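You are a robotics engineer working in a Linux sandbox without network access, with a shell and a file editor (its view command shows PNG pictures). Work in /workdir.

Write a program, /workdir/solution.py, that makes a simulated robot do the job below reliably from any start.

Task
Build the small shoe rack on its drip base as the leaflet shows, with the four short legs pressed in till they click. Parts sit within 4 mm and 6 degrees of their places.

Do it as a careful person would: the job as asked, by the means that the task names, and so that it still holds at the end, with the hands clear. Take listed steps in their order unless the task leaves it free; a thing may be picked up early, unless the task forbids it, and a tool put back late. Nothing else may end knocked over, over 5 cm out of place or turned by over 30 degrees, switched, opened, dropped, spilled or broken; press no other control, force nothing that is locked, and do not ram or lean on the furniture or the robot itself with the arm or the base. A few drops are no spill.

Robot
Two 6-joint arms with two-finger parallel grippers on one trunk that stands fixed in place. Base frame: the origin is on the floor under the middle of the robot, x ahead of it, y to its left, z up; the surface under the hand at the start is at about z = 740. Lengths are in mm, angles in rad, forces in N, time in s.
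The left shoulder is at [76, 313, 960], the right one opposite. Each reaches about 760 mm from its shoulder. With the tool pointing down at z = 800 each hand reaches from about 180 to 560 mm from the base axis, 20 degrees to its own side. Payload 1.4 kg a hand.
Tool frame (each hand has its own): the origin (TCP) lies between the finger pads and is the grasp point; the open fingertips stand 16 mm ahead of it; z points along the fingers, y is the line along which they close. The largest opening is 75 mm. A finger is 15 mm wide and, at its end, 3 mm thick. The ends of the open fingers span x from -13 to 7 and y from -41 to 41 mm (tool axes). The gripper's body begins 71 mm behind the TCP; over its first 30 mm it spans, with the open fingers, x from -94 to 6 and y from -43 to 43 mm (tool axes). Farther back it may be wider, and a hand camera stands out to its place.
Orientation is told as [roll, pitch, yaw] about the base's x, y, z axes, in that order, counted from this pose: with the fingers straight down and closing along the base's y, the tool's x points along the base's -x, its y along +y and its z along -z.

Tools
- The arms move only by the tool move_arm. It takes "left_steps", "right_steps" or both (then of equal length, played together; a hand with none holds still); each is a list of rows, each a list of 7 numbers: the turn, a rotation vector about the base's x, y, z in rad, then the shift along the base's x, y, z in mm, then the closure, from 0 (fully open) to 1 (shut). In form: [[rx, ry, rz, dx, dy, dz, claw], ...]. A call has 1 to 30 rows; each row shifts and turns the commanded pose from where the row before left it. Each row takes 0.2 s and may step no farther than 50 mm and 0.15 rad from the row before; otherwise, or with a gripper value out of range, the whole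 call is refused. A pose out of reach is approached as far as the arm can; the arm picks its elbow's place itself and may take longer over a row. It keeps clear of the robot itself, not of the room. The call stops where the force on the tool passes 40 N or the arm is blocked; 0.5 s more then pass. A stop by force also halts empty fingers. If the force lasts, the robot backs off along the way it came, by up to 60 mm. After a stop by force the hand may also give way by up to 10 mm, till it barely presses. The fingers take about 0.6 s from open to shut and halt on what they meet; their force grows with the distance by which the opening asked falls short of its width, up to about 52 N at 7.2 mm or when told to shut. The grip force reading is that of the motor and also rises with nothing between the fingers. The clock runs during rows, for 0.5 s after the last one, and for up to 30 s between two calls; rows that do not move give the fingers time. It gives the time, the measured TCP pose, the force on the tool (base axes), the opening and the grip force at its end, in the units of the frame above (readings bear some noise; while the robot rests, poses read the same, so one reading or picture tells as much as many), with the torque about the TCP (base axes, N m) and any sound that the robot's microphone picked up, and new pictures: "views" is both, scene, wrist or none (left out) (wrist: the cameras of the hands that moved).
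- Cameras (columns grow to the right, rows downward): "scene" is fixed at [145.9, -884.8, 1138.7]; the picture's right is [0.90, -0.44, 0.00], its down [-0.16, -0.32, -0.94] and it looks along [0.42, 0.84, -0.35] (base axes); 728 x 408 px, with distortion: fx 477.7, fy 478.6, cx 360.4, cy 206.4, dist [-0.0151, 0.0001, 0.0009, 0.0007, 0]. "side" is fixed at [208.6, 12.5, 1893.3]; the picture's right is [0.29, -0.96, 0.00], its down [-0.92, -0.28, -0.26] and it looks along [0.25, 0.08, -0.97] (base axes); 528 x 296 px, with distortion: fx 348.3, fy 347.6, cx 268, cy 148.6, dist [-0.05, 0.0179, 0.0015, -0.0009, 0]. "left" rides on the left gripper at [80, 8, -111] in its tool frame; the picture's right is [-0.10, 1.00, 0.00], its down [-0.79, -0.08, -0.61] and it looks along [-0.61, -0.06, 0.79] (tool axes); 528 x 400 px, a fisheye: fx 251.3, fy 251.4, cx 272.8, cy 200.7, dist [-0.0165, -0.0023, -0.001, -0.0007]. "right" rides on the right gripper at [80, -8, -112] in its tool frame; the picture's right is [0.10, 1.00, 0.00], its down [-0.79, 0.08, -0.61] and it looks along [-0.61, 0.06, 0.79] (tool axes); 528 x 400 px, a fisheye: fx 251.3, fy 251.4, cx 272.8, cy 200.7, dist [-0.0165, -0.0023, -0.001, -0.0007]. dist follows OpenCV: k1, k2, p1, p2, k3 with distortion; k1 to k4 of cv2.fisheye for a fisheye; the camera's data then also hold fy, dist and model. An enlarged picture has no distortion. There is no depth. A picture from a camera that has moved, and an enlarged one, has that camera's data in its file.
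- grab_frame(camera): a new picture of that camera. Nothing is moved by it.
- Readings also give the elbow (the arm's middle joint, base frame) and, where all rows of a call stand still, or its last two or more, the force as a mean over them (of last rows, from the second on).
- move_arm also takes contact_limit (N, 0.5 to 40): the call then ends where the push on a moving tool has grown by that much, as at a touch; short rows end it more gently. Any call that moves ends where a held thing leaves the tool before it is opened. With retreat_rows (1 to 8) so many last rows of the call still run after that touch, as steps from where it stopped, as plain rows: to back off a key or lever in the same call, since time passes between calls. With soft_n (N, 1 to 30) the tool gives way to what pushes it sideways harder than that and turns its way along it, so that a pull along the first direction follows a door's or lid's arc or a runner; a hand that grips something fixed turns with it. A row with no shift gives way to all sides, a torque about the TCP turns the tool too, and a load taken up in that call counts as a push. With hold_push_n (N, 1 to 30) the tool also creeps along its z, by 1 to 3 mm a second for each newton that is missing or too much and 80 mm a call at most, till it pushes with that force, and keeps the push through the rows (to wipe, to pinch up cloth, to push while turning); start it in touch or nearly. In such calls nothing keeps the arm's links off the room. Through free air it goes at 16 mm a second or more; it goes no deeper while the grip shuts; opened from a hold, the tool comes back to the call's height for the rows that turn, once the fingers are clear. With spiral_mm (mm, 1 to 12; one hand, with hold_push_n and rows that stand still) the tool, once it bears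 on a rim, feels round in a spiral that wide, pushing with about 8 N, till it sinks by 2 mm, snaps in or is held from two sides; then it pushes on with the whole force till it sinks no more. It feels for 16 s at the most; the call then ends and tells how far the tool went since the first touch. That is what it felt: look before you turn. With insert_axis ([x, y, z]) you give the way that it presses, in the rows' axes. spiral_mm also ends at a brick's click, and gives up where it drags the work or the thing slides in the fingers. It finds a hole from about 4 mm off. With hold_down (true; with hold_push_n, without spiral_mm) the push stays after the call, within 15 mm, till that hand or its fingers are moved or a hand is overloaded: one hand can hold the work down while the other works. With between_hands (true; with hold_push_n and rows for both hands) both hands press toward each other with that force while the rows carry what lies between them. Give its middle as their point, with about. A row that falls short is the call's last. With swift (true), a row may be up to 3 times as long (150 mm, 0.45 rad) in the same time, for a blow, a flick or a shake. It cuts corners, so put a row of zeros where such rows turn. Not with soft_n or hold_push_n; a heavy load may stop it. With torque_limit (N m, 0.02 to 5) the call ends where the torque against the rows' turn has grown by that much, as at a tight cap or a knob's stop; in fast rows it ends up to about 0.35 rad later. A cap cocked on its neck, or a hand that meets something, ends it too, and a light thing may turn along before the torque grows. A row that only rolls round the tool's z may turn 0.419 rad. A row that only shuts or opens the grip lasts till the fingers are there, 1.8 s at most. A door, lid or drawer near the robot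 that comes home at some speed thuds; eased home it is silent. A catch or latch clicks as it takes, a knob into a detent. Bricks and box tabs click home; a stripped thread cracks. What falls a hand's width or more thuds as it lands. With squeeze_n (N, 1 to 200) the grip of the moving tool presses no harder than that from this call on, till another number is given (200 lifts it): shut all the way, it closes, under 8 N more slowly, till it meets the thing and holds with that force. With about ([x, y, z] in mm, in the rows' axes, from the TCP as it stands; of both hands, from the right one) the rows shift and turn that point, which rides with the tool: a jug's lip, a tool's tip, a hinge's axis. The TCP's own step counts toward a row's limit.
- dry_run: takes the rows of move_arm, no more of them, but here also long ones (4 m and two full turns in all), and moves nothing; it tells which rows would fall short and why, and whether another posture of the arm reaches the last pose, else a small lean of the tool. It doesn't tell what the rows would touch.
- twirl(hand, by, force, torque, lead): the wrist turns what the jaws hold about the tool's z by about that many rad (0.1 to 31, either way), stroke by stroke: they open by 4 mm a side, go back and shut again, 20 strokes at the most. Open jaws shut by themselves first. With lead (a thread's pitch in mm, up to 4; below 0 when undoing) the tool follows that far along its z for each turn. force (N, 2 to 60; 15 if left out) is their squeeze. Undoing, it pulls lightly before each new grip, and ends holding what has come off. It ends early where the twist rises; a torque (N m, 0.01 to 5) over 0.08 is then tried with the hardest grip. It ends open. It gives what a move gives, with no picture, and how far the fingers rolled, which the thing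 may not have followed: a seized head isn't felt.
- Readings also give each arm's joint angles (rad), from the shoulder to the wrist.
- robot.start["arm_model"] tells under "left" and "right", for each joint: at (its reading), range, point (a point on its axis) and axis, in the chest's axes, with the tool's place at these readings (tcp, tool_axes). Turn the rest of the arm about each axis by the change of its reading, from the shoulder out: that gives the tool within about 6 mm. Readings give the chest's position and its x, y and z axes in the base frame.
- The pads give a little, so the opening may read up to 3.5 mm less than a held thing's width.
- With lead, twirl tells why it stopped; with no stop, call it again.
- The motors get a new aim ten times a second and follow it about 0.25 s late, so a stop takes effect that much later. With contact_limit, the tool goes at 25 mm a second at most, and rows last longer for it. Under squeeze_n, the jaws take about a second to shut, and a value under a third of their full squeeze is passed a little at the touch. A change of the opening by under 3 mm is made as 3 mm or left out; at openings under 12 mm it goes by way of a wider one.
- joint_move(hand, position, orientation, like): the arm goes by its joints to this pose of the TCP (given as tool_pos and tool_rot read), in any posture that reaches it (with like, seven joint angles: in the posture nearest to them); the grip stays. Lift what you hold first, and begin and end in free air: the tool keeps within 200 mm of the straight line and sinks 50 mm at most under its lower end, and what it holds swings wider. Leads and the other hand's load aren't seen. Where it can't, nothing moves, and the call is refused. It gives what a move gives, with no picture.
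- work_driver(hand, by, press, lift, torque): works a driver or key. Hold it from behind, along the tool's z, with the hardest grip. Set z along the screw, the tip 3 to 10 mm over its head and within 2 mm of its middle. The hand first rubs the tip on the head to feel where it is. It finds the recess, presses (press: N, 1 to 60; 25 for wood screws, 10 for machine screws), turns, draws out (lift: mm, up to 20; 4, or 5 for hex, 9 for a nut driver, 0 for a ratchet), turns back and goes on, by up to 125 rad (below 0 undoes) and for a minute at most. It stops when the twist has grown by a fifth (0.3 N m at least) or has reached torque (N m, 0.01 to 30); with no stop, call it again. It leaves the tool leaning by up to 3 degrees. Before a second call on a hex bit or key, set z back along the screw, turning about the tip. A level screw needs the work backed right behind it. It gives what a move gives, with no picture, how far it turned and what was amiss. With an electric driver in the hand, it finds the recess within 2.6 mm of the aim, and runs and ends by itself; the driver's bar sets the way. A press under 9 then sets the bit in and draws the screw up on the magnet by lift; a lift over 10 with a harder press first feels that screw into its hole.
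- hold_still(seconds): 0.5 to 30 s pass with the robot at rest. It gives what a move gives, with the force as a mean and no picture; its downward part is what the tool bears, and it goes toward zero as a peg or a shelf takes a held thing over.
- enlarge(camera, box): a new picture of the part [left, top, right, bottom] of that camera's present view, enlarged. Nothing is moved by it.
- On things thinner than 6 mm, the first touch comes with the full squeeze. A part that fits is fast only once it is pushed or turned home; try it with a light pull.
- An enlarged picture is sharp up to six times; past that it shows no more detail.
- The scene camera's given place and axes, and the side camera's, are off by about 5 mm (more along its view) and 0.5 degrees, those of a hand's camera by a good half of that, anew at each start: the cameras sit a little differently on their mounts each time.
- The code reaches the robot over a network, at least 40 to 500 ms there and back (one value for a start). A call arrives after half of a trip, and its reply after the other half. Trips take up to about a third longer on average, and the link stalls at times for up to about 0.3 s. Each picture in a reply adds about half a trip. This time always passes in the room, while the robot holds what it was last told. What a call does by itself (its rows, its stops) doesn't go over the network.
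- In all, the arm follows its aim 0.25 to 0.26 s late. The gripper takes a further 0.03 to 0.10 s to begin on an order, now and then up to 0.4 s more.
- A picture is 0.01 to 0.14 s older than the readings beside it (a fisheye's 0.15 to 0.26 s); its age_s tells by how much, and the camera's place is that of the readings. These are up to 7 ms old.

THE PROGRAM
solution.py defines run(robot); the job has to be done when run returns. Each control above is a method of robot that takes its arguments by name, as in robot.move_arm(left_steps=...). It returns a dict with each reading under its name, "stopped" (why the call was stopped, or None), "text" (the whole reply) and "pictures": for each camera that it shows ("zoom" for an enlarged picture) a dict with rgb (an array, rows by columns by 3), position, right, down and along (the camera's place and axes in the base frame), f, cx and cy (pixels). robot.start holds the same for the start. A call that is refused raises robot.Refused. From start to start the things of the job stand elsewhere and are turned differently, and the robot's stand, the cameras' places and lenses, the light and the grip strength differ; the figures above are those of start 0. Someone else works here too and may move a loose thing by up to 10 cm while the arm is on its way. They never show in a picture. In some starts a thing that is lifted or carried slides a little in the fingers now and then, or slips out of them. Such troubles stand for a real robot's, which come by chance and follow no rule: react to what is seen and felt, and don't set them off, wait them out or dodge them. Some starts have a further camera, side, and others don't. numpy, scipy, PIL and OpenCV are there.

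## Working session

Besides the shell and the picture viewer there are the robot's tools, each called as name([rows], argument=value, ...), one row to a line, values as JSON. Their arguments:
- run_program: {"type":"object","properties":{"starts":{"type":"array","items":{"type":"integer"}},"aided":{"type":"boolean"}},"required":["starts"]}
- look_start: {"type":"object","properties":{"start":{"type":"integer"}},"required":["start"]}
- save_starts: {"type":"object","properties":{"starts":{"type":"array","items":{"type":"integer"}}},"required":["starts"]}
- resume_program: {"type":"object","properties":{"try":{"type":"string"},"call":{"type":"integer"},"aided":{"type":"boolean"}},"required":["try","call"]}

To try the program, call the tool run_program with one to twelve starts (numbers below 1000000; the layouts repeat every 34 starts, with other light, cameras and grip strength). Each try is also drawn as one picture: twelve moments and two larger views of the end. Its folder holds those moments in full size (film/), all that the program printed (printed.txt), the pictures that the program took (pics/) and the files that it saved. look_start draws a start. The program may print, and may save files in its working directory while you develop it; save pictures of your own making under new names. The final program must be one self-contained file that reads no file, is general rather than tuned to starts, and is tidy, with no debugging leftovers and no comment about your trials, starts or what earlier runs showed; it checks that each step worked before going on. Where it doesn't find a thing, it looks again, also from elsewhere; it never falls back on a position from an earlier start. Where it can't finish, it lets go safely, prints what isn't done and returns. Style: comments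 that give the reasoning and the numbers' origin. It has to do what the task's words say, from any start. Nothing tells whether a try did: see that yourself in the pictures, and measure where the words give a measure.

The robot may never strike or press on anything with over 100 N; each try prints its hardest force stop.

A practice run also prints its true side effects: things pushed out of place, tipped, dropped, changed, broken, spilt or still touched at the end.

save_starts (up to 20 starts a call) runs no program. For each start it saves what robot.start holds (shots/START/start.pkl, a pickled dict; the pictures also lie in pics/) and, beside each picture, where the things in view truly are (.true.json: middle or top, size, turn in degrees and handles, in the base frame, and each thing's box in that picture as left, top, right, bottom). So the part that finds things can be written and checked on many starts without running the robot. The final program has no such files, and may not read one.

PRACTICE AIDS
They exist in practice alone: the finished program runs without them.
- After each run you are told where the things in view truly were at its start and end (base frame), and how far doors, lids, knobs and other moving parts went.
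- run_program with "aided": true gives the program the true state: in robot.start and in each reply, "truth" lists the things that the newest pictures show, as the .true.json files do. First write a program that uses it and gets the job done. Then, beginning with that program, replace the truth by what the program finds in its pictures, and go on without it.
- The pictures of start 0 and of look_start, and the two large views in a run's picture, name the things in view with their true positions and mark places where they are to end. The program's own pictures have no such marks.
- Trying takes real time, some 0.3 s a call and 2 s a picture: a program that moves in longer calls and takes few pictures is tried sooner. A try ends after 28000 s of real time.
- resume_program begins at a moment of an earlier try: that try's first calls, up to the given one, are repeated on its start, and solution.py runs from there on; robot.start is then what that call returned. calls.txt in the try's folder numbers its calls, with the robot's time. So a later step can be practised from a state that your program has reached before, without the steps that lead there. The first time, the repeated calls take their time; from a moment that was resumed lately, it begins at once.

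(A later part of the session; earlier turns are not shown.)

```bash
cd /workdir && wc -l src/*.py && cat src/a_geom.py src/b_shapes.py
```

```text
   190 src/a_geom.py
   296 src/b_shapes.py
   530 src/c_vision.py
   279 src/d_arm.py
   302 src/e_plan.py
   517 src/f_scene.py
   591 src/g_job.py
  2705 total
import contextlib
import functools
import itertools

import cv2
import numpy as np
from scipy.sparse.csgraph import dijkstra
from scipy.spatial import ConvexHull
from scipy.spatial.distance import cdist
from scipy.spatial.transform import Rotation

# ------------------------------------------------------------------------------------------------
# Poses: 4 x 4 matrices, in mm and rad. A twist is a small change: [shift, turn] in a thing's axes.
# ------------------------------------------------------------------------------------------------
DEG = np.pi / 180
EX, EY, EZ = np.eye(3)
DOWN = np.diag([-1.0, 1.0, -1.0])  # the tool's axes with the fingers straight down
TABLE = 740.0                      # height of the table top, from the robot's description


def rot_x(a):
    return np.array([[1, 0, 0], [0, np.cos(a), -np.sin(a)], [0, np.sin(a), np.cos(a)]])


def rot_y(a):
    return np.array([[np.cos(a), 0, np.sin(a)], [0, 1, 0], [-np.sin(a), 0, np.cos(a)]])


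def rot_z(a):
    return np.array([[np.cos(a), -np.sin(a), 0], [np.sin(a), np.cos(a), 0], [0, 0, 1]])


def turn(vector):
    return Rotation.from_rotvec(np.array(vector, float)).as_matrix()


def turn_vector(R):
    return Rotation.from_matrix(R).as_rotvec()


def pose(R=None, p=None):
    T = np.eye(4)
    if R is not None:
        T[:3, :3] = R
    if p is not None:
        T[:3, 3] = p
    return T


def shift(x, y, z):
    return pose(p=[x, y, z])


def on_table(x, y, yaw):
    return pose(rot_z(yaw), [x, y, TABLE])


def inv(T):
    return pose(T[:3, :3].T, -T[:3, :3].T @ T[:3, 3])


def apply(T, points):
    return np.asarray(points, float) @ T[:3, :3].T + T[:3, 3]


def placed(poses, balls):
    """Balls (x, y, z, radius) given in a thing's axes, in the robot's axes for each of a stack of its poses."""
    middles = balls[:, :3] @ poses[:, :3, :3].transpose(0, 2, 1) + poses[:, None, :3, 3]
    return np.concatenate([middles, np.broadcast_to(balls[:, 3:], middles.shape[:2] + (1,))], 2)


def twist(v):
    return pose(turn(v[3:]), v[:3])


def untwist(T):
    return np.r_[T[:3, 3], turn_vector(T[:3, :3])]


def moved(T, v):
    """Poses shifted by v[:3] and turned by v[3:] about their own origins, both in the robot's axes."""
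    T = T.copy()
    T[..., :3, :3] = turn(v[..., 3:]) @ T[..., :3, :3]
    T[..., :3, 3] += v[..., :3]
    return T


def way(A, B):
    """The v for which moved(A, v) is B."""
    return np.r_[B[:3, 3] - A[:3, 3], turn_vector(B[:3, :3] @ A[:3, :3].T)]


def stations(A, B, n):
    """n poses on the straight way from A to B; the last is B."""
    return moved(np.tile(A, (n, 1, 1)), np.arange(1, n + 1)[:, None] / n * way(A, B))


def raised(T, height):
    return shift(0, 0, height) @ T


def norm(v):
    return np.sqrt(np.einsum("...i,...i", v, v))


def unit(v):
    v = np.asarray(v, float)
    return v / (norm(v)[..., None] + 1e-12)


def yaw_of(T):
    return np.arctan2(T[1, 0], T[0, 0])


def wrap(a, period=2 * np.pi):
    return (a + period / 2) % period - period / 2


def spread(x, y, z, rx, ry, rz):
    """Standard deviations of a twist, given in mm and degrees. A zero holds that part fixed."""
    return np.array([x, y, z, rx * DEG, ry * DEG, rz * DEG])


def aim(yaw, tilt, roll=0.0):
    """Tool axes: the fingers lean by tilt toward the heading yaw, and by roll across it."""
    return rot_z(yaw) @ rot_y(-tilt) @ rot_x(roll) @ DOWN


# ------------------------------------------------------------------------------------------------
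# The arm. Link lengths and ranges are those of robot.start["arm_model"]. Joint order here: yaw,
# shoulder, elbow, wrist pitch, wrist yaw, roll, with the same signs on both arms.
# ------------------------------------------------------------------------------------------------
SIDE = {"left": 1, "right": -1}
UPPER_ARM, FOREARM, FOREARM_RISE = 264.0, np.hypot(245, 60), np.arctan2(60, 245)
JOINT_AXES = 2, 1, 1, 1, 0, 2
JOINT_LOW = np.array([-2.58, -1.536, FOREARM_RISE + 0.25, -1.536, -1.536, -2.059])  # elbow kept bent
JOINT_HIGH = np.array([2.58, 2.059, 3.054, 1.536, 1.536, 2.059])


def arm_foot(side):
    return np.array([60.0, 300.0 * SIDE[side], 960.0])


def arm_frames(q, side):
    """Frames of the six joints and, last, of the tool, for one set of joint angles or a stack."""
    places = arm_foot(side), [20, 0, 0], [0, 0, UPPER_ARM], [245, 0, 60], [0, 0, -74], [0, 0, 0]
    angles, links = q - np.array([0, 0, 1, 1, 0, 0]) * np.pi / 2, []
    for k, (place, axis) in enumerate(zip(places, JOINT_AXES)):
        link, i, j = np.tile(shift(*place), angles.shape[:-1] + (1, 1)), (axis + 1) % 3, (axis + 2) % 3
        link[..., i, i] = link[..., j, j] = np.cos(angles[..., k])
        link[..., j, i], link[..., i, j] = np.sin(angles[..., k]), -np.sin(angles[..., k])
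        links.append(link)
    return list(itertools.accumulate(links + [pose(DOWN, [-44, 0, -166.3])], np.matmul))


def jacobian(frames):
    """The tool's shift and turn (rows) for one rad of each joint (columns)."""
    axes = np.stack([F[..., :3, k] for F, k in zip(frames, JOINT_AXES)], -1)
    levers = np.stack([frames[-1][..., :3, 3] - F[..., :3, 3] for F in frames[:6]], -1)
    return np.concatenate([np.cross(axes, levers, axis=-2), axes], -2)


def forward(q, side):
    return arm_frames(q, side)[-1]


def inverse(T, side):
    """Joint angles for one tool pose or a stack of them. Out of reach, the elbow comes out straight."""
    x, z = T[..., :3, 0], T[..., :3, 2]
    wrist = T[..., :3, 3] - 166.3 * z - 44 * x - arm_foot(side)
    yaw = np.arctan2(wrist[..., 1], wrist[..., 0])
    c, s = np.cos(yaw), np.sin(yaw)
    z_out, z_across = c * z[..., 0] + s * z[..., 1], c * z[..., 1] - s * z[..., 0]
    x_out, x_across = c * x[..., 0] + s * x[..., 1], c * x[..., 1] - s * x[..., 0]
    wrist_yaw = np.arcsin(np.clip(z_across, -1, 1))
    pitch = np.arctan2(-z_out, -z[..., 2])
    cp, sp = np.cos(pitch), np.sin(pitch)
    roll = np.arctan2(-np.cos(wrist_yaw) * x_across - np.sin(wrist_yaw) * (sp * x_out + cp * x[..., 2]),
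                      sp * x[..., 2] - cp * x_out)
    out, up = np.hypot(wrist[..., 0], wrist[..., 1]) - 20 + 74 * sp, wrist[..., 2] + 74 * cp
    bend = np.arccos(np.clip((out**2 + up**2 - UPPER_ARM**2 - FOREARM**2) / (2 * UPPER_ARM * FOREARM), -1, 1))
    shoulder = np.arctan2(out, up) - np.arctan2(FOREARM * np.sin(bend), UPPER_ARM + FOREARM * np.cos(bend))
    elbow = bend + FOREARM_RISE
    return np.stack([yaw, shoulder, elbow, pitch + np.pi - shoulder - elbow, wrist_yaw, roll], -1)


def read_pose(reply, side):
    roll, pitch, yaw = reply[side + "_tool_rot"]
    return pose(rot_z(yaw) @ rot_y(pitch) @ rot_x(roll) @ DOWN, reply[side + "_tool_pos"])


# ------------------------------------------------------------------------------------------------
# Shapes. Overall sizes are the parts' stated ones; the details were measured in enlarged pictures.
# ------------------------------------------------------------------------------------------------
SOCKET_X, SOCKET_Y = 155.0, 70.0   # sockets of the base, from its middle; bars and handles span 2 x 70
BOSS_TOP = 28.0
LEG, POST, PEG_R = 60.0, 130.0, 6.0
BAR_HEIGHT, POCKET_FLOOR, POCKET_PITCH = 44.0, 24.0, 40.0
ROD, ROD_R, ROD_PITCH = 317.0, 5.0, 38.0
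HOOP_TOP, HOOP_R, HOOP_BEND, HOOP_PEG = 67.0, 7.3, 20.0, 24.0
HOLDER_TOP, HOLDER_FLOOR = 22.0, 6.0
HOLDER_ROWS = {"leg": -90.0, "post": 90.0, "handle": (-35.0, 30.0)}


def pierces(low, high, rays, reach):
    """Whether rays from the origin enter the boxes from low to high within that reach."""
    enter = 0
    for k in range(3):
        a, b = low[..., k] / rays[..., k], high[..., k] / rays[..., k]
        enter, reach = np.maximum(enter, np.minimum(a, b)), np.minimum(reach, np.maximum(a, b))
    return enter < reach


class Shape:
    """A thing as sample points on its edges (to fit pictures) and as solids (to hide and to hit).

    A sample holds: place, direction of the edge, radius (0 for a sharp edge; else the place lies on
    the axis of a tube and the sign picks one of its two outlines), length in mm, weight.
    """

    def __init__(self):
        self.edges, self.tubes, self.boxes = np.zeros((0, 9)), np.zeros((0, 7)), np.zeros((0, 2, 3))

    def _add(self, places, directions, radius, length, weight):
        n = len(places)
        rows = np.c_[places, np.broadcast_to(directions, (n, 3)), np.tile([radius, length, weight], (n, 1))]
        self.edges = np.r_[self.edges, rows]

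    def line(self, a, b, n, weight=1.0, radius=0.0):
        a, b = np.array(a, float), np.array(b, float)
        self._add(a + np.outer((np.arange(n) + 0.5) / n, b - a), unit(b - a), radius, norm(b - a) / n, weight)

    def ring(self, middle, radius, n, weight=1.0, axes=(EX, EY)):
        t = np.arange(n) * 2 * np.pi / n
        self._add(np.array(middle) + radius * np.c_[np.cos(t), np.sin(t)] @ axes,
                  np.c_[-np.sin(t), np.cos(t)] @ axes, 0, 2 * np.pi * radius / n, weight)

    def tube(self, a, b, radius, n, weight=1.0, short=0.0):
        """The solid ends `short` before b, so that it doesn't hide the mouth of a socket there."""
        for sign in (1, -1):
            self.line(a, b, n, weight, sign * radius)
        self.tubes = np.r_[self.tubes, [np.r_[a, b - short * unit(np.subtract(b, a)), radius]]]

    def box(self, a, b):
        self.boxes = np.r_[self.boxes, [[np.minimum(a, b), np.maximum(a, b)]]]

    def finish(self, balls=()):
        """Adds the bounds, and balls (x, y, z, radius) that stand for the thing while it is carried."""
        ends = self.tubes[:, :6].reshape(-1, 2, 3)
        pad = self.tubes[:, None, 6:] * np.sqrt(1 - unit(ends[:, 1:] - ends[:, :1]) ** 2)
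        corners = np.r_[ends - pad, ends + pad, self.boxes].reshape(-1, 3)
        self.low, self.high = corners.min(0), corners.max(0)
        self.balls = np.array([np.r_[a + (b - a) * along / norm(b - a), r] for (a, b), r in zip(ends, self.tubes[:, 6])
                               for along in np.linspace(min(r, norm(b - a) / 2), max(norm(b - a) - r, norm(b - a) / 2),
                                                        1 + int(norm(b - a) / 12))] + list(balls))
        return self

    def outline(self, eye):
        """The samples' places as seen from eye: a tube's outline depends on the line of sight."""
        place, along, radius = self.edges[:, :3], self.edges[:, 3:6], self.edges[:, 6:7]
        out = eye - place
        out -= along * (out * along).sum(1, keepdims=True)
        sine = np.minimum(abs(radius) / (norm(out)[:, None] + 1e-9), 1)
        out = unit(out)
        return place + abs(radius) * sine * out + radius * np.sqrt(1 - sine**2) * np.cross(along, out)

    def hides(self, eye, points, skin=0.3):
        """Which points lie behind the solids, shrunk by skin so that they don't hide their own edges."""
        hidden = np.zeros(len(points), bool)
        reach, rays = norm(points - eye) - 0.8, unit(points - eye) + 1e-9
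        near = pierces(self.low - eye, self.high - eye, rays, reach)
        if not near.any():
            return hidden
        reach, rays = reach[near, None], rays[near]
        hit = pierces(self.boxes[:, 0] + skin - eye, self.boxes[:, 1] - skin - eye, rays[:, None], reach).any(1)
        axis, start = self.tubes[:, 3:6] - self.tubes[:, :3], eye - self.tubes[:, :3]
        length, axis = norm(axis), unit(axis)
        height, slope = (start * axis).sum(1), rays @ axis.T
        A, B = 1 - slope**2 + 1e-9, rays @ start.T - height * slope
        root = B * B - A * ((start**2).sum(1) - height**2 - (self.tubes[:, 6] - skin) ** 2)
        root = np.sqrt(np.maximum(root, 0))
        a, b = (skin - height) / slope, (length - skin - height) / slope
        enter, leave = np.maximum((-B - root) / A, np.minimum(a, b)), np.minimum((root - B) / A, np.maximum(a, b))
        hidden[near] = hit | (np.maximum(enter, 0) < np.minimum(leave, reach)).any(1)
        return hidden

    def distance(self, points):
        """Distance of each point from the solids; below zero inside."""
        q = np.maximum(self.boxes[:, 0] - points[:, None], points[:, None] - self.boxes[:, 1])
        to_boxes = norm(np.maximum(q, 0)) + np.minimum(q.max(2), 0)
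        axis, start = self.tubes[:, 3:6] - self.tubes[:, :3], points[:, None] - self.tubes[:, :3]
        length, height = norm(axis), (start * unit(axis)).sum(2)
        out = np.sqrt(np.maximum((start**2).sum(2) - height**2, 0)) - self.tubes[:, 6]
        over = np.maximum(-height, height - length)
        to_tubes = np.hypot(np.maximum(out, 0), np.maximum(over, 0)) + np.minimum(np.maximum(out, over), 0)
        return np.c_[to_boxes, to_tubes].min(1)


def base_shape(rim=14.0, wall=5.0, floor=8.0, inset=0.4, boss=12.0, hole=6.3, cone=7.9, sink=1.2):
    """Origin under the middle, x along the long side."""
    s, X, Y = Shape(), 180 - inset, 95 - inset
    s.box([-X, -Y, 0], [X, Y, floor])
    for k in (-1, 1):
        s.box([-X, k * Y, 0], [X, k * (Y - wall), rim - 1])
        s.box([k * X, -Y, 0], [k * (X - wall), Y, rim - 1])
        for d, z, weight in ((0, inset, 1), (0, rim, 1), (wall, rim, 0.3)):
            s.line([d - X, k * (Y - d), z], [X - d, k * (Y - d), z], 44, weight)
            s.line([k * (X - d), d - Y, z], [k * (X - d), Y - d, z], 26, weight)
        for y in (-SOCKET_Y, SOCKET_Y):
            x = k * SOCKET_X
            s.tube([x, y, floor], [x, y, BOSS_TOP], boss, 5, 0.6, short=3)
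            s.ring([x, y, BOSS_TOP], boss, 20, 0.8)
            s.ring([x, y, BOSS_TOP], cone, 14, 0.3)
            s.ring([x, y, BOSS_TOP - sink], hole, 14)
    return s.finish()


def bar_shape(tube=11.0, half=11.0, end=62.0, under=12.3, teeth=36.5, wall_top=35.0, wall=-5.7, gap=5.4,
              hole=6.6, sink=2.8, cone=9.3):
    """Origin under the middle, y along the bar; the three pockets open toward +x."""
    s, floor = Shape(), POCKET_FLOOR
    for y in (-SOCKET_Y, SOCKET_Y):
        s.tube([0, y, 0], [0, y, BAR_HEIGHT], tube, 12, short=4)
        s.ring([0, y, 0], tube, 20)
        s.ring([0, y, BAR_HEIGHT], tube, 20)
        s.ring([0, y, BAR_HEIGHT], cone, 14, 0.2)
        s.ring([0, y, BAR_HEIGHT - sink], hole, 14, 0.8)
    s.box([-half, -end, under], [half, end, floor])
    s.box([-half, -end, floor], [wall, end, wall_top])
    for x, z in ((half, under), (-half, under), (-half, wall_top)):
        s.line([x, -end, z], [x, end, z], 26)
    sides = [-end]
    for y in (-POCKET_PITCH, 0, POCKET_PITCH):
        sides += [y - gap, y + gap]
        for x, z in ((half, floor), (wall, wall_top)):
            s.line([x, y - gap, z], [x, y + gap, z], 3, 0.6)
        for k in (-gap, gap):
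            s.line([half, y + k, floor], [half, y + k, teeth - 2], 3, 0.5)
            s.line([half, y + k, teeth - 2], [wall, y + k, teeth - 2], 4, 0.5)
    sides.append(end)
    for a, b in zip(sides[::2], sides[1::2]):  # the teeth between the pockets, with 2 mm chamfers
        s.box([wall, a, floor], [half, b, teeth - 2])
        s.box([wall, a + 2, floor], [half, b - 2, teeth])
        s.line([half, a + 2, teeth], [half, b - 2, teeth], 5)
    return s.finish([[0, y, floor, 13] for y in np.linspace(-52, 52, 9)])


def peg_shape(length):
    """A leg or a post: origin at the lower end, z along it. Its ends have 1 mm chamfers."""
    s = Shape()
    s.tube([0, 0, 0.5], [0, 0, length - 0.5], PEG_R, int(length / 3))
    for z in (0.5, length - 0.5):
        s.ring([0, 0, z], PEG_R - 0.1, 16, 2)
    return s.finish()


def rod_shape():
    """Origin in the middle, y along it."""
    s = Shape()
    s.tube([0, -ROD / 2, 0], [0, ROD / 2, 0], ROD_R, 50)
    for k in (-1, 1):
        s.ring([0, k * (ROD / 2 - 0.4), 0], ROD_R - 0.1, 18, 3, axes=(EX, EZ))
    return s.finish()


def handle_shape():
    """Origin midway between the lower ends of its two pegs, y along the grip."""
    s, t = Shape(), np.linspace(0, np.pi / 2, 7)
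    for k in (-1, 1):
        y = k * SOCKET_Y
        s.tube([0, y, 0.5], [0, y, HOOP_PEG], PEG_R, 8)
        s.ring([0, y, 0.5], PEG_R - 0.1, 14)
        s.ring([0, y, HOOP_PEG], HOOP_R, 10, 0.3)
        s.tube([0, y, HOOP_PEG], [0, y, HOOP_TOP - HOOP_BEND], HOOP_R, 7)
        bend = np.c_[0 * t, y - k * HOOP_BEND * (1 - np.cos(t)), HOOP_TOP - HOOP_BEND * (1 - np.sin(t))]
        for a, b in zip(bend, bend[1:]):
            s.tube(a, b, HOOP_R, 1)
    s.tube([0, HOOP_BEND - SOCKET_Y, HOOP_TOP], [0, SOCKET_Y - HOOP_BEND, HOOP_TOP], HOOP_R, 24)
    return s.finish()


def holder_shape(X=115.0, Y=95.0):
    """The wooden block with legs, handles and posts. Origin under the middle, +x toward the posts."""
    s = Shape()
    s.box([-X, -Y, 0], [X, Y, HOLDER_TOP])
    for k in (-1, 1):
        for z, weight in ((0, 0.4), (HOLDER_TOP, 0.8)):
            s.line([-X, k * Y, z], [X, k * Y, z], 30, weight)
            s.line([k * X, -Y, z], [k * X, Y, z], 26, weight)
    return s.finish()


def card_shape(left=310.3, right=-109.7, low=-46.0, high=256.0, w=64.8, h=34.0):
    """The leaflet's A3 card, facing -x. The origin is the middle of its dark picture, 2 w wide and 2 h high."""
    s = Shape()
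    s.box([0, right, low], [10, left, high])
    for y, z, n in (((left, right), (low, high), 30), ((w, -w), (-h, h), 14)):
        for k in (0, 1):
            s.line([0, y[k], z[0]], [0, y[k], z[1]], n, 0.6)
            s.line([0, y[0], z[k]], [0, y[1], z[k]], n, 0.6)
    return s.finish()


def block_shape(*boxes):
    """Room that the hands keep out of; it has no edges to fit."""
    s = Shape()
    for low, high in boxes:
        s.box(low, high)
    return s.finish()


# One finger as cross-sections in the tool's axes: z, least x, most x, thickness from the pad outward.
FINGER = np.array([[16.5, -1.8, 5.2, 3.45], [0, -17.5, 5.5, 6.2], [-11, -24.1, 6, 7.7], [-20, -29.7, 6, 11.35],
                   [-40, -43.4, 6, 19.7], [-55, -68, 6, 25.5], [-63, -88, 6, 28]])
# The camera in the tool's axes, as the start's pictures report it.
MOUNT = {"left": pose(turn([-0.4965, -0.5477, 1.6016]), [80.0, 7.8, -111.8]),
         "right": pose(turn([-0.5336, -0.4839, 1.4154]), [80.0, -7.8, -111.8])}


def finger_sections(z):
    return [np.interp(-z, -FINGER[:, 0], FINGER[:, k]) for k in (1, 2, 3)]


class HandShape(Shape):
    """The gripper at a given opening, in the tool's axes. Its edges are the fingers' outlines."""

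    def __init__(self, opening):
        super().__init__()
        self.half = opening / 2
        for k in (-1, 1):
            z, back, front, thick = FINGER[:5].T
            outer, inner = np.c_[front, k * (self.half + thick), z], np.c_[back, k * self.half + 0 * z, z]
            for chain in (outer, inner):
                for a, b in zip(chain, chain[1:]):
                    self.line(a, b, int(norm(b - a) / 2))
            self.line(outer[0], outer[0] * [1, 0, 1] + [0, k * self.half, 0], 4, 3)

    def hides(self, eye, points, skin=1.5):
        """Rays are tried against the cross-sections, grown by skin, and against the body behind them."""
        z = np.r_[np.arange(17.5, -62, -3.5), -64, -72, -82, -94, -104]
        back, front, thick = finger_sections(z)
        share = (z - eye[2]) / (points[:, 2:] - eye[2] + 1e-9)
        x, y = eye[0] + share * (points[:, :1] - eye[0]), abs(eye[1] + share * (points[:, 1:2] - eye[1]))
        finger = (x > back - skin) & (y > self.half - skin) & (y < self.half + thick + skin)
        body = (z < -63) & (x > -96) & (y < max(self.half + 30, 48))
        return ((finger | body) & (x < front + skin) & (share > 0) & (share < 1)).any(1)


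class Balls:
    """An arm as the other arm's camera sees it."""

    def __init__(self, balls):
        self.middles, self.radii = balls[:, :3], balls[:, 3] + 2.5  # closes the gaps between the balls

    def hides(self, eye, points):
        along = unit(points - eye) @ (self.middles - eye).T
        beside = ((self.middles - eye) ** 2).sum(1) - along**2
        return ((beside < self.radii**2) & (along > 0) & (along < norm(points - eye)[:, None] + self.radii)).any(1)


def hand_balls(opening):
    """The fingers, the gripper's body, the camera on its stick and the wrist as balls: x, y, z, radius."""
    balls = []
    for z in (13.5, 8, 2, -5, -13, -22, -33, -45, -56):
        back, front, thick = finger_sections(z)
        r = max(thick / 2, 3.0)
        for x in np.linspace(back + r, front - r, 2 if z > 0 else 3):
            balls += [[x, k * (opening + thick) / 2, z, r] for k in (-1, 1)]
    balls += [[-78, k * (opening / 2 + 14), -60, 13] for k in (-1, 1)]
    balls += [[x, y, -80, 19] for x in (-78, -44, -10) for y in (-32, 0, 32)]
    balls += [[x, 0, -122, 8] for x in (10, 30, 50, 66)] + [[87, k * 5, -120, 18] for k in (-1, 1)]
    return np.array(balls + [[-44, 0, -122, 38], [-44, 0, -166, 44]], float)


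UPPER_ARM_BALLS = np.array([[0, 0, 0, 55], [0, 0, 70, 42], [0, 0, 130, 42], [0, 0, 195, 42]], float)
FOREARM_BALLS = np.array([[0, 0, 0, 52], [60, 0, 55, 42], [120, 0, 60, 40], [180, 0, 60, 40], [245, 0, 60, 50]], float)
WRIST_BALLS = np.array([[46, 0, -74, 38], [78, 0, -74, 39], [42, 0, -30, 36]], float)  # the motor that stands out there
LINKS = len(UPPER_ARM_BALLS) + len(FOREARM_BALLS) + len(WRIST_BALLS)
SHAPES = {"base": base_shape(), "bar": bar_shape(), "leg": peg_shape(LEG), "post": peg_shape(POST),
          "rod": rod_shape(), "handle": handle_shape(), "holder": holder_shape(), "card": card_shape(),
          "rack": block_shape(([-180, -95, 0], [180, 95, 280])),  # the room that it takes up in the end
          "leaflet": block_shape(([-20, -110, 0], [185, 310, 5])),  # the foot on which the card leans back
          # the rods' rest: two notched cross-bars on a spine, with y along the rods
          "rest": block_shape(([-116, 98, 0], [116, 122, 19]), ([-116, -122, 0], [116, -98, 19]),
                              ([-12, -110, 0], [12, 110, 8]))}
WIDTH = {"base": 24.0, "bar": 22.0, "leg": 12.0, "post": 12.0, "rod": 10.0, "handle": 14.6}  # where they are gripped
```

```bash
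cd /workdir && cat src/d_arm.py
```

```text
# ------------------------------------------------------------------------------------------------
# Moving: the readings are off by some mm and degrees, and the joints are soft and have friction.
# ------------------------------------------------------------------------------------------------
class Trouble(Exception):
    """A step didn't go as it was meant to."""


class Missing(Trouble):
    """A thing doesn't show where it should."""

    def __init__(self, body, what="isn't where it was"):
        super().__init__(f"the {body.kind} {what}")
        self.body = body


class Dropped(Missing):
    """A part has slipped out of the fingers."""


class DeadEnd(Trouble):
    """Trying again won't help."""


class Calibration:
    """Learns from each look where the tool truly is for given joint readings (a Gaussian process).

    The error is the sum of offsets in the joints, in the room's axes and in the tool's axes, of a
    part that changes smoothly with the posture, and of a small one that holds only near here and now.
    """
    JOINTS = np.array([0.7, 0.7, 0.7, 2, 2, 2]) * DEG
    ROOM, TOOL = spread(4, 4, 4, 2, 2, 2), spread(2, 2, 2, 1, 1, 1)
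    SMOOTH, LOCAL = spread(1.5, 1.5, 1.5, 0.4, 0.4, 0.4), spread(0.8, 0.8, 0.8, 0.2, 0.2, 0.2)
    KEEP = 60  # looks

    def __init__(self, side):
        self.side, self.looks = side, []
        self.solve()

    def features(self, frames):
        R = frames[-1][..., :3, :3]
        tool = np.block([[R, 0 * R], [0 * R, R]])
        room = np.broadcast_to(np.diag(self.ROOM), tool.shape)
        return np.concatenate([jacobian(frames) * self.JOINTS, room, tool * self.TOOL], -1)

    def likeness(self, q, age):
        """Covariance of the smooth and the local part between these postures and the looks'."""
        apart, ages = cdist(q, self.q, "sqeuclidean"), np.arange(len(self.q))[::-1]
        return (np.exp(-apart / 1.0)[..., None] * self.SMOOTH**2
                + np.exp(-apart / 0.1 - abs(np.reshape(age, (-1, 1)) - ages) / 4)[..., None] * self.LOCAL**2)

    def covariance(self, q, age):
        blocks = np.einsum("abi,ij->aibj", self.likeness(q, age), np.eye(6)).reshape(6 * len(q), 6 * len(self.q))
        return blocks + self.features(arm_frames(q, self.side)).reshape(-1, 18) @ self.F.T

    def solve(self):
        n = len(self.looks)
        self.q = np.array([look[0] for look in self.looks]).reshape(n, 6)
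        self.F = self.features(arm_frames(self.q, self.side)).reshape(-1, 18)
        K = self.covariance(self.q, np.arange(n)[::-1])
        for k, look in enumerate(self.looks):
            K[6 * k:6 * k + 6, 6 * k:6 * k + 6] += look[2]
        self.inverse = np.linalg.inv(K)
        self.weights = self.inverse @ np.ravel([look[1] for look in self.looks])

    def add(self, q, true, covariance):
        """A look: the tool's true pose, and its covariance as a twist in the tool's axes. The first looks
        start from far off and have few things to go by, so they count for less."""
        axes, more = np.kron(np.eye(2), true[:3, :3]), 1 + 15 / (1 + len(self.looks)) ** 2
        noise = axes @ covariance @ axes.T + np.diag((more * spread(0.2, 0.2, 0.2, 0.06, 0.06, 0.06)) ** 2)
        self.looks = self.looks[1 - self.KEEP:] + [(q, way(forward(q, self.side), true), noise)]
        self.solve()

    def sway(self):
        """How the looks' errors would change if all things were shifted (x, y) or turned over the table."""
        A = np.zeros((len(self.q), 6, 3))
        A[:, 0, 0] = A[:, 1, 1] = A[:, 5, 2] = 1
        A[:, :3, 2] = np.cross(EZ, forward(self.q, self.side)[:, :3, 3])
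        return A.reshape(-1, 3)

    def follow_room(self, change):
        errors = (self.sway() @ change).reshape(-1, 6)
        self.looks = [(q, error + more, noise) for (q, error, noise), more in zip(self.looks, errors)]
        self.solve()

    def error(self, q, frames):
        near = (self.likeness(q.reshape(-1, 6), 0) * self.weights.reshape(-1, 6)).sum(1)
        return self.features(frames) @ (self.F.T @ self.weights) + near.reshape(q.shape)

    def true(self, q):
        frames = arm_frames(q, self.side)
        return moved(frames[-1], self.error(q, frames))

    def joints(self, T, rounds=4):
        """The readings at which the tool truly has these poses."""
        q = inverse(T, self.side)
        for _ in range(rounds):
            q = inverse(moved(T, -self.error(q, arm_frames(q, self.side))), self.side)
        return q

    def doubt(self, q):
        """Standard deviations of the tool's true pose, as a twist in its own axes."""
        frames = arm_frames(q, self.side)
        F, k = self.features(frames), self.covariance(q[None], 0)
        C = F @ F.T + np.diag(self.SMOOTH**2 + self.LOCAL**2) - k @ self.inverse @ k.T
        axes = np.kron(np.eye(2), frames[-1][:3, :3])
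        return np.sqrt(np.diag(axes.T @ C @ axes))


class Arm:
    """One arm with its hand and camera. Poses given to it and taken from it are true ones."""
    # From hysteresis loops and from presses on the table: the part of a command that friction swallows,
    # the gears' slack that the readings don't show (both rad), and the joints' stiffness (N mm per rad).
    FRICTION = np.array([4, 13, 8.5, 7, 7.5, 7]) / 1000
    SLACK = np.array([2.8, 0, 0, 0, 1.8, 1]) / 1000
    STIFFNESS = np.array([80, 80, 80, 40, 10, 10]) * 1000.0
    SAG = spread(4, 4, 10, 0.6, 0.6, 0.6)  # how far the tool may rest off its command in free air
    # Swings of the command, in units of FRICTION, that die away and leave each joint amid its play.
    SHAKE = np.outer([1.7, 1.7, -1.45, -1.45, 1.2, 1.2, -1, -1, 0.8, 0.8, -0.6, -0.6, 0], [1, 1, -1, 1, 1, 1])

    def __init__(self, robot, side):
        self.robot, self.side, self.calibration = robot, side, Calibration(side)
        self.hand = Body("hand")
        self.eye = Body("eye", None, self.hand, MOUNT[side], spread(1.6, 1.6, 3.5, 0.3, 0.3, 0.3))
        self.eye.wood = wood_tones(robot.start["pictures"][side])
        self.grip = Body("grip", None, self.hand)  # how the held part has shifted between the pads
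        self.held, self.opening, self.clicked, self.lag = None, 75.0, False, np.zeros(6)
        self.goal, self.shunned = None, []  # joint angles: where it was last sent, and where things went wrong
        self.view = View(robot.start["pictures"][side], self.eye)
        self.take_in(robot.start)
        locate([self.view], [self.hand], [self.eye])  # the fingers in the picture tell how the camera sits
        self.eye.put(self.hand, self.eye.rel, np.zeros(6))
        self.command, self.bias, self.play = forward(self.q, side), np.zeros(6), np.zeros(6)

    def take_in(self, reply):
        self.reply, self.q = reply, inverse(read_pose(reply, self.side), self.side) - self.lag
        self.width, self.has_looked = reply[self.side + "_grip_width"], False
        self.hand.shape = HandShape(self.width)
        self.reckon()

    def reckon(self):
        self.hand.put(None, self.calibration.true(self.q), 1.5 * self.calibration.doubt(self.q))

    @property
    def pose(self):
        return self.hand.rel

    def balls(self, q, opening=None, loaded=True):
        """The hand, what it holds and the arm's links as balls, for a stack of joint angles."""
        tool = hand_balls(self.width if opening is None else opening)
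        if loaded and self.held:
            part = self.held.shape.balls
            tool = np.r_[tool, np.c_[apply(self.grip.rel @ self.held.rel, part[:, :3]), part[:, 3]]]
        frames, true = arm_frames(q, self.side), self.calibration.true(q)
        return np.concatenate([placed(true, tool), placed(true @ np.linalg.solve(frames[-1], frames[3]), WRIST_BALLS),
                               placed(frames[2], FOREARM_BALLS), placed(frames[1], UPPER_ARM_BALLS)], 1)

    def dislike(self, q):
        """A cost for postures within about half a rad of those that went wrong, so that a new try differs."""
        return sum(3 * np.exp(-norm(q - bad) ** 2 / 0.3) for bad in self.shunned)

    def aims(self, angles):
        """The commands for these joint angles. The bias is a shift in the room's axes and a turn in the tool's."""
        return shift(*self.bias[:3]) @ forward(np.array(angles), self.side) @ pose(turn(self.bias[3:]))

    def learn(self, missing):
        """Adds to the bias what the joints are missing, but no more than 12 mm or 2 degrees at a time."""
        now, wanted = forward(np.array([self.q, self.q + missing]), self.side)
        more = np.r_[way(now, wanted)[:3], untwist(inv(now) @ wanted)[3:]]
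        self.bias = self.bias + more / max(1, norm(more[:3]) / 12, norm(more[3:]) / (2 * DEG))

    def send(self, commands):
        """Plays these commanded poses, one a row; rows that would be too long are split."""
        rows = []
        for T in commands:
            step = way(self.command, T)
            n = int(max(norm(step[:3]) / 49, norm(step[3:]) / 0.145)) + 1
            rows += [[*(step[3:] / n).tolist(), *(step[:3] / n).tolist(), 1 - self.opening / 75.5]] * n
            self.command = T
        for k in range(0, len(rows), 30):
            self.heed(self.robot.move_arm(**{self.side + "_steps": rows[k:k + 30]}))

    def heed(self, reply):
        """Takes in the reply to a move, and raises what went wrong in it."""
        self.take_in(reply)
        self.clicked |= "snap" in reply["text"]
        if reply["stopped"]:  # the robot goes on from where it has stopped
            self.command, self.bias, self.play = read_pose(reply, self.side), np.zeros(6), np.zeros(6)
        if self.held and self.width < WIDTH[self.held.kind] - 5:  # the pads give by 3.5 mm at the most
            part, self.held = self.held, None
            part.put(None, part.pose, np.zeros(6))
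            raise Dropped(part, "slipped out of the fingers")
        if reply["stopped"]:
            raise Trouble(f"the {self.side} arm was stopped: {reply['stopped']}")

    def lead(self, q, force):
        """The command's lead over q that makes the tool push with this force."""
        return jacobian(arm_frames(q, self.side))[:3].T @ np.array(force, float) / self.STIFFNESS

    def follow(self, path, force=(0, 0, 0), learn=0.6, rest=1):
        """Goes through these joint angles. Each joint's command leads by its friction, in the way that
        it moves; what is still missing at the end goes into the bias, by the share `learn`."""
        angles, before = [], self.q
        for q in path:
            self.play = np.clip(self.play + (q - before) / 0.0015, -1, 1)
            angles.append(q + self.play * (self.FRICTION + self.SLACK) + self.lead(q, force))
            before = q
        self.lag = self.play * self.SLACK
        self.send(self.aims(angles + angles[-1:] * rest))
        if learn and norm(way(forward(path[-1], self.side), forward(self.q, self.side))[:3]) > 25:
            self.relax()
            raise Trouble(f"the {self.side} arm fell short")
        self.learn(learn * abs(self.play) * (path[-1] - self.q))

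    def line(self, T, step=8.0, **how):
        """Moves the tool straight to T, by `step` mm a row."""
        v = way(self.pose, T)
        n = int(max(norm(v[:3]), 200 * norm(v[3:])) / step) + 1
        self.follow(self.calibration.joints(stations(self.pose, T, n)), **how)

    def enter(self, T):
        """Moves straight to T between things, in two halves. Held back by one, it leaves the way it came.
        Friction alone may leave it 10 mm off, but not at a second go."""
        start = self.pose
        for goal in stations(start, T, 2):
            for limit in (8, 10):
                self.line(goal, step=5)
                if norm(way(self.pose, goal)[:3]) < limit:
                    break
            else:
                self.relax()
                self.line(start, learn=0)
                raise Trouble(f"something is in the {self.side} hand's way")

    def shake(self, T, force=(0, 0, 0), learn=0.75, size=1.0):
        q = self.calibration.joints(T)
        self.play, self.lag = np.zeros(6), np.zeros(6)
        self.send(self.aims(q + self.lead(q, force) + size * self.SHAKE * (self.FRICTION + self.SLACK)))
        self.learn(learn * (q - self.q))

    def miss(self, T, points):
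        """How far (level, upright) these points of the tool's axes are from where T would have them."""
        off = apply(T, points) - apply(self.pose, points)
        return norm(off[:, :2]).max(), abs(off[:, 2]).max()

    def settle(self, T, points=((0, 0, 0),), within=0.8, tries=3):
        """Comes to rest at T in free air."""
        for _ in range(tries):
            level, upright = self.miss(T, points)
            if level < within and upright < 3 * within:
                break
            self.shake(T)

    def set_opening(self, opening):
        if opening != self.opening:
            self.opening = opening
            self.send([self.command] * 4)

    def set_empty_fingers(self, opening):
        before = self.opening
        self.set_opening(opening)
        if self.width > opening + 5:
            self.set_opening(max(before, self.width + 10))
            raise Trouble(f"something is between the {self.side} hand's fingers")

    def relax(self):
        """Takes away any push by commanding the place where the arm is, and forgets what a contact has added
        to the bias. Rows only add to the robot's command; joint_move sets it, whatever it has become."""
        self.bias, self.play = np.clip(self.bias, -self.SAG, self.SAG), np.zeros(6)
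        T = self.aims(self.q)
        try:
            reply = self.robot.joint_move(hand=self.side, position=T[:3, 3].tolist(),
                                          orientation=Rotation.from_matrix(T[:3, :3] @ DOWN).as_euler("xyz").tolist(),
                                          like=list(self.reply[self.side + "_joint angles"]))
        except self.robot.Refused:
            self.send(stations(self.command, T, 3))
        else:
            self.command = T
            self.heed(reply)
```

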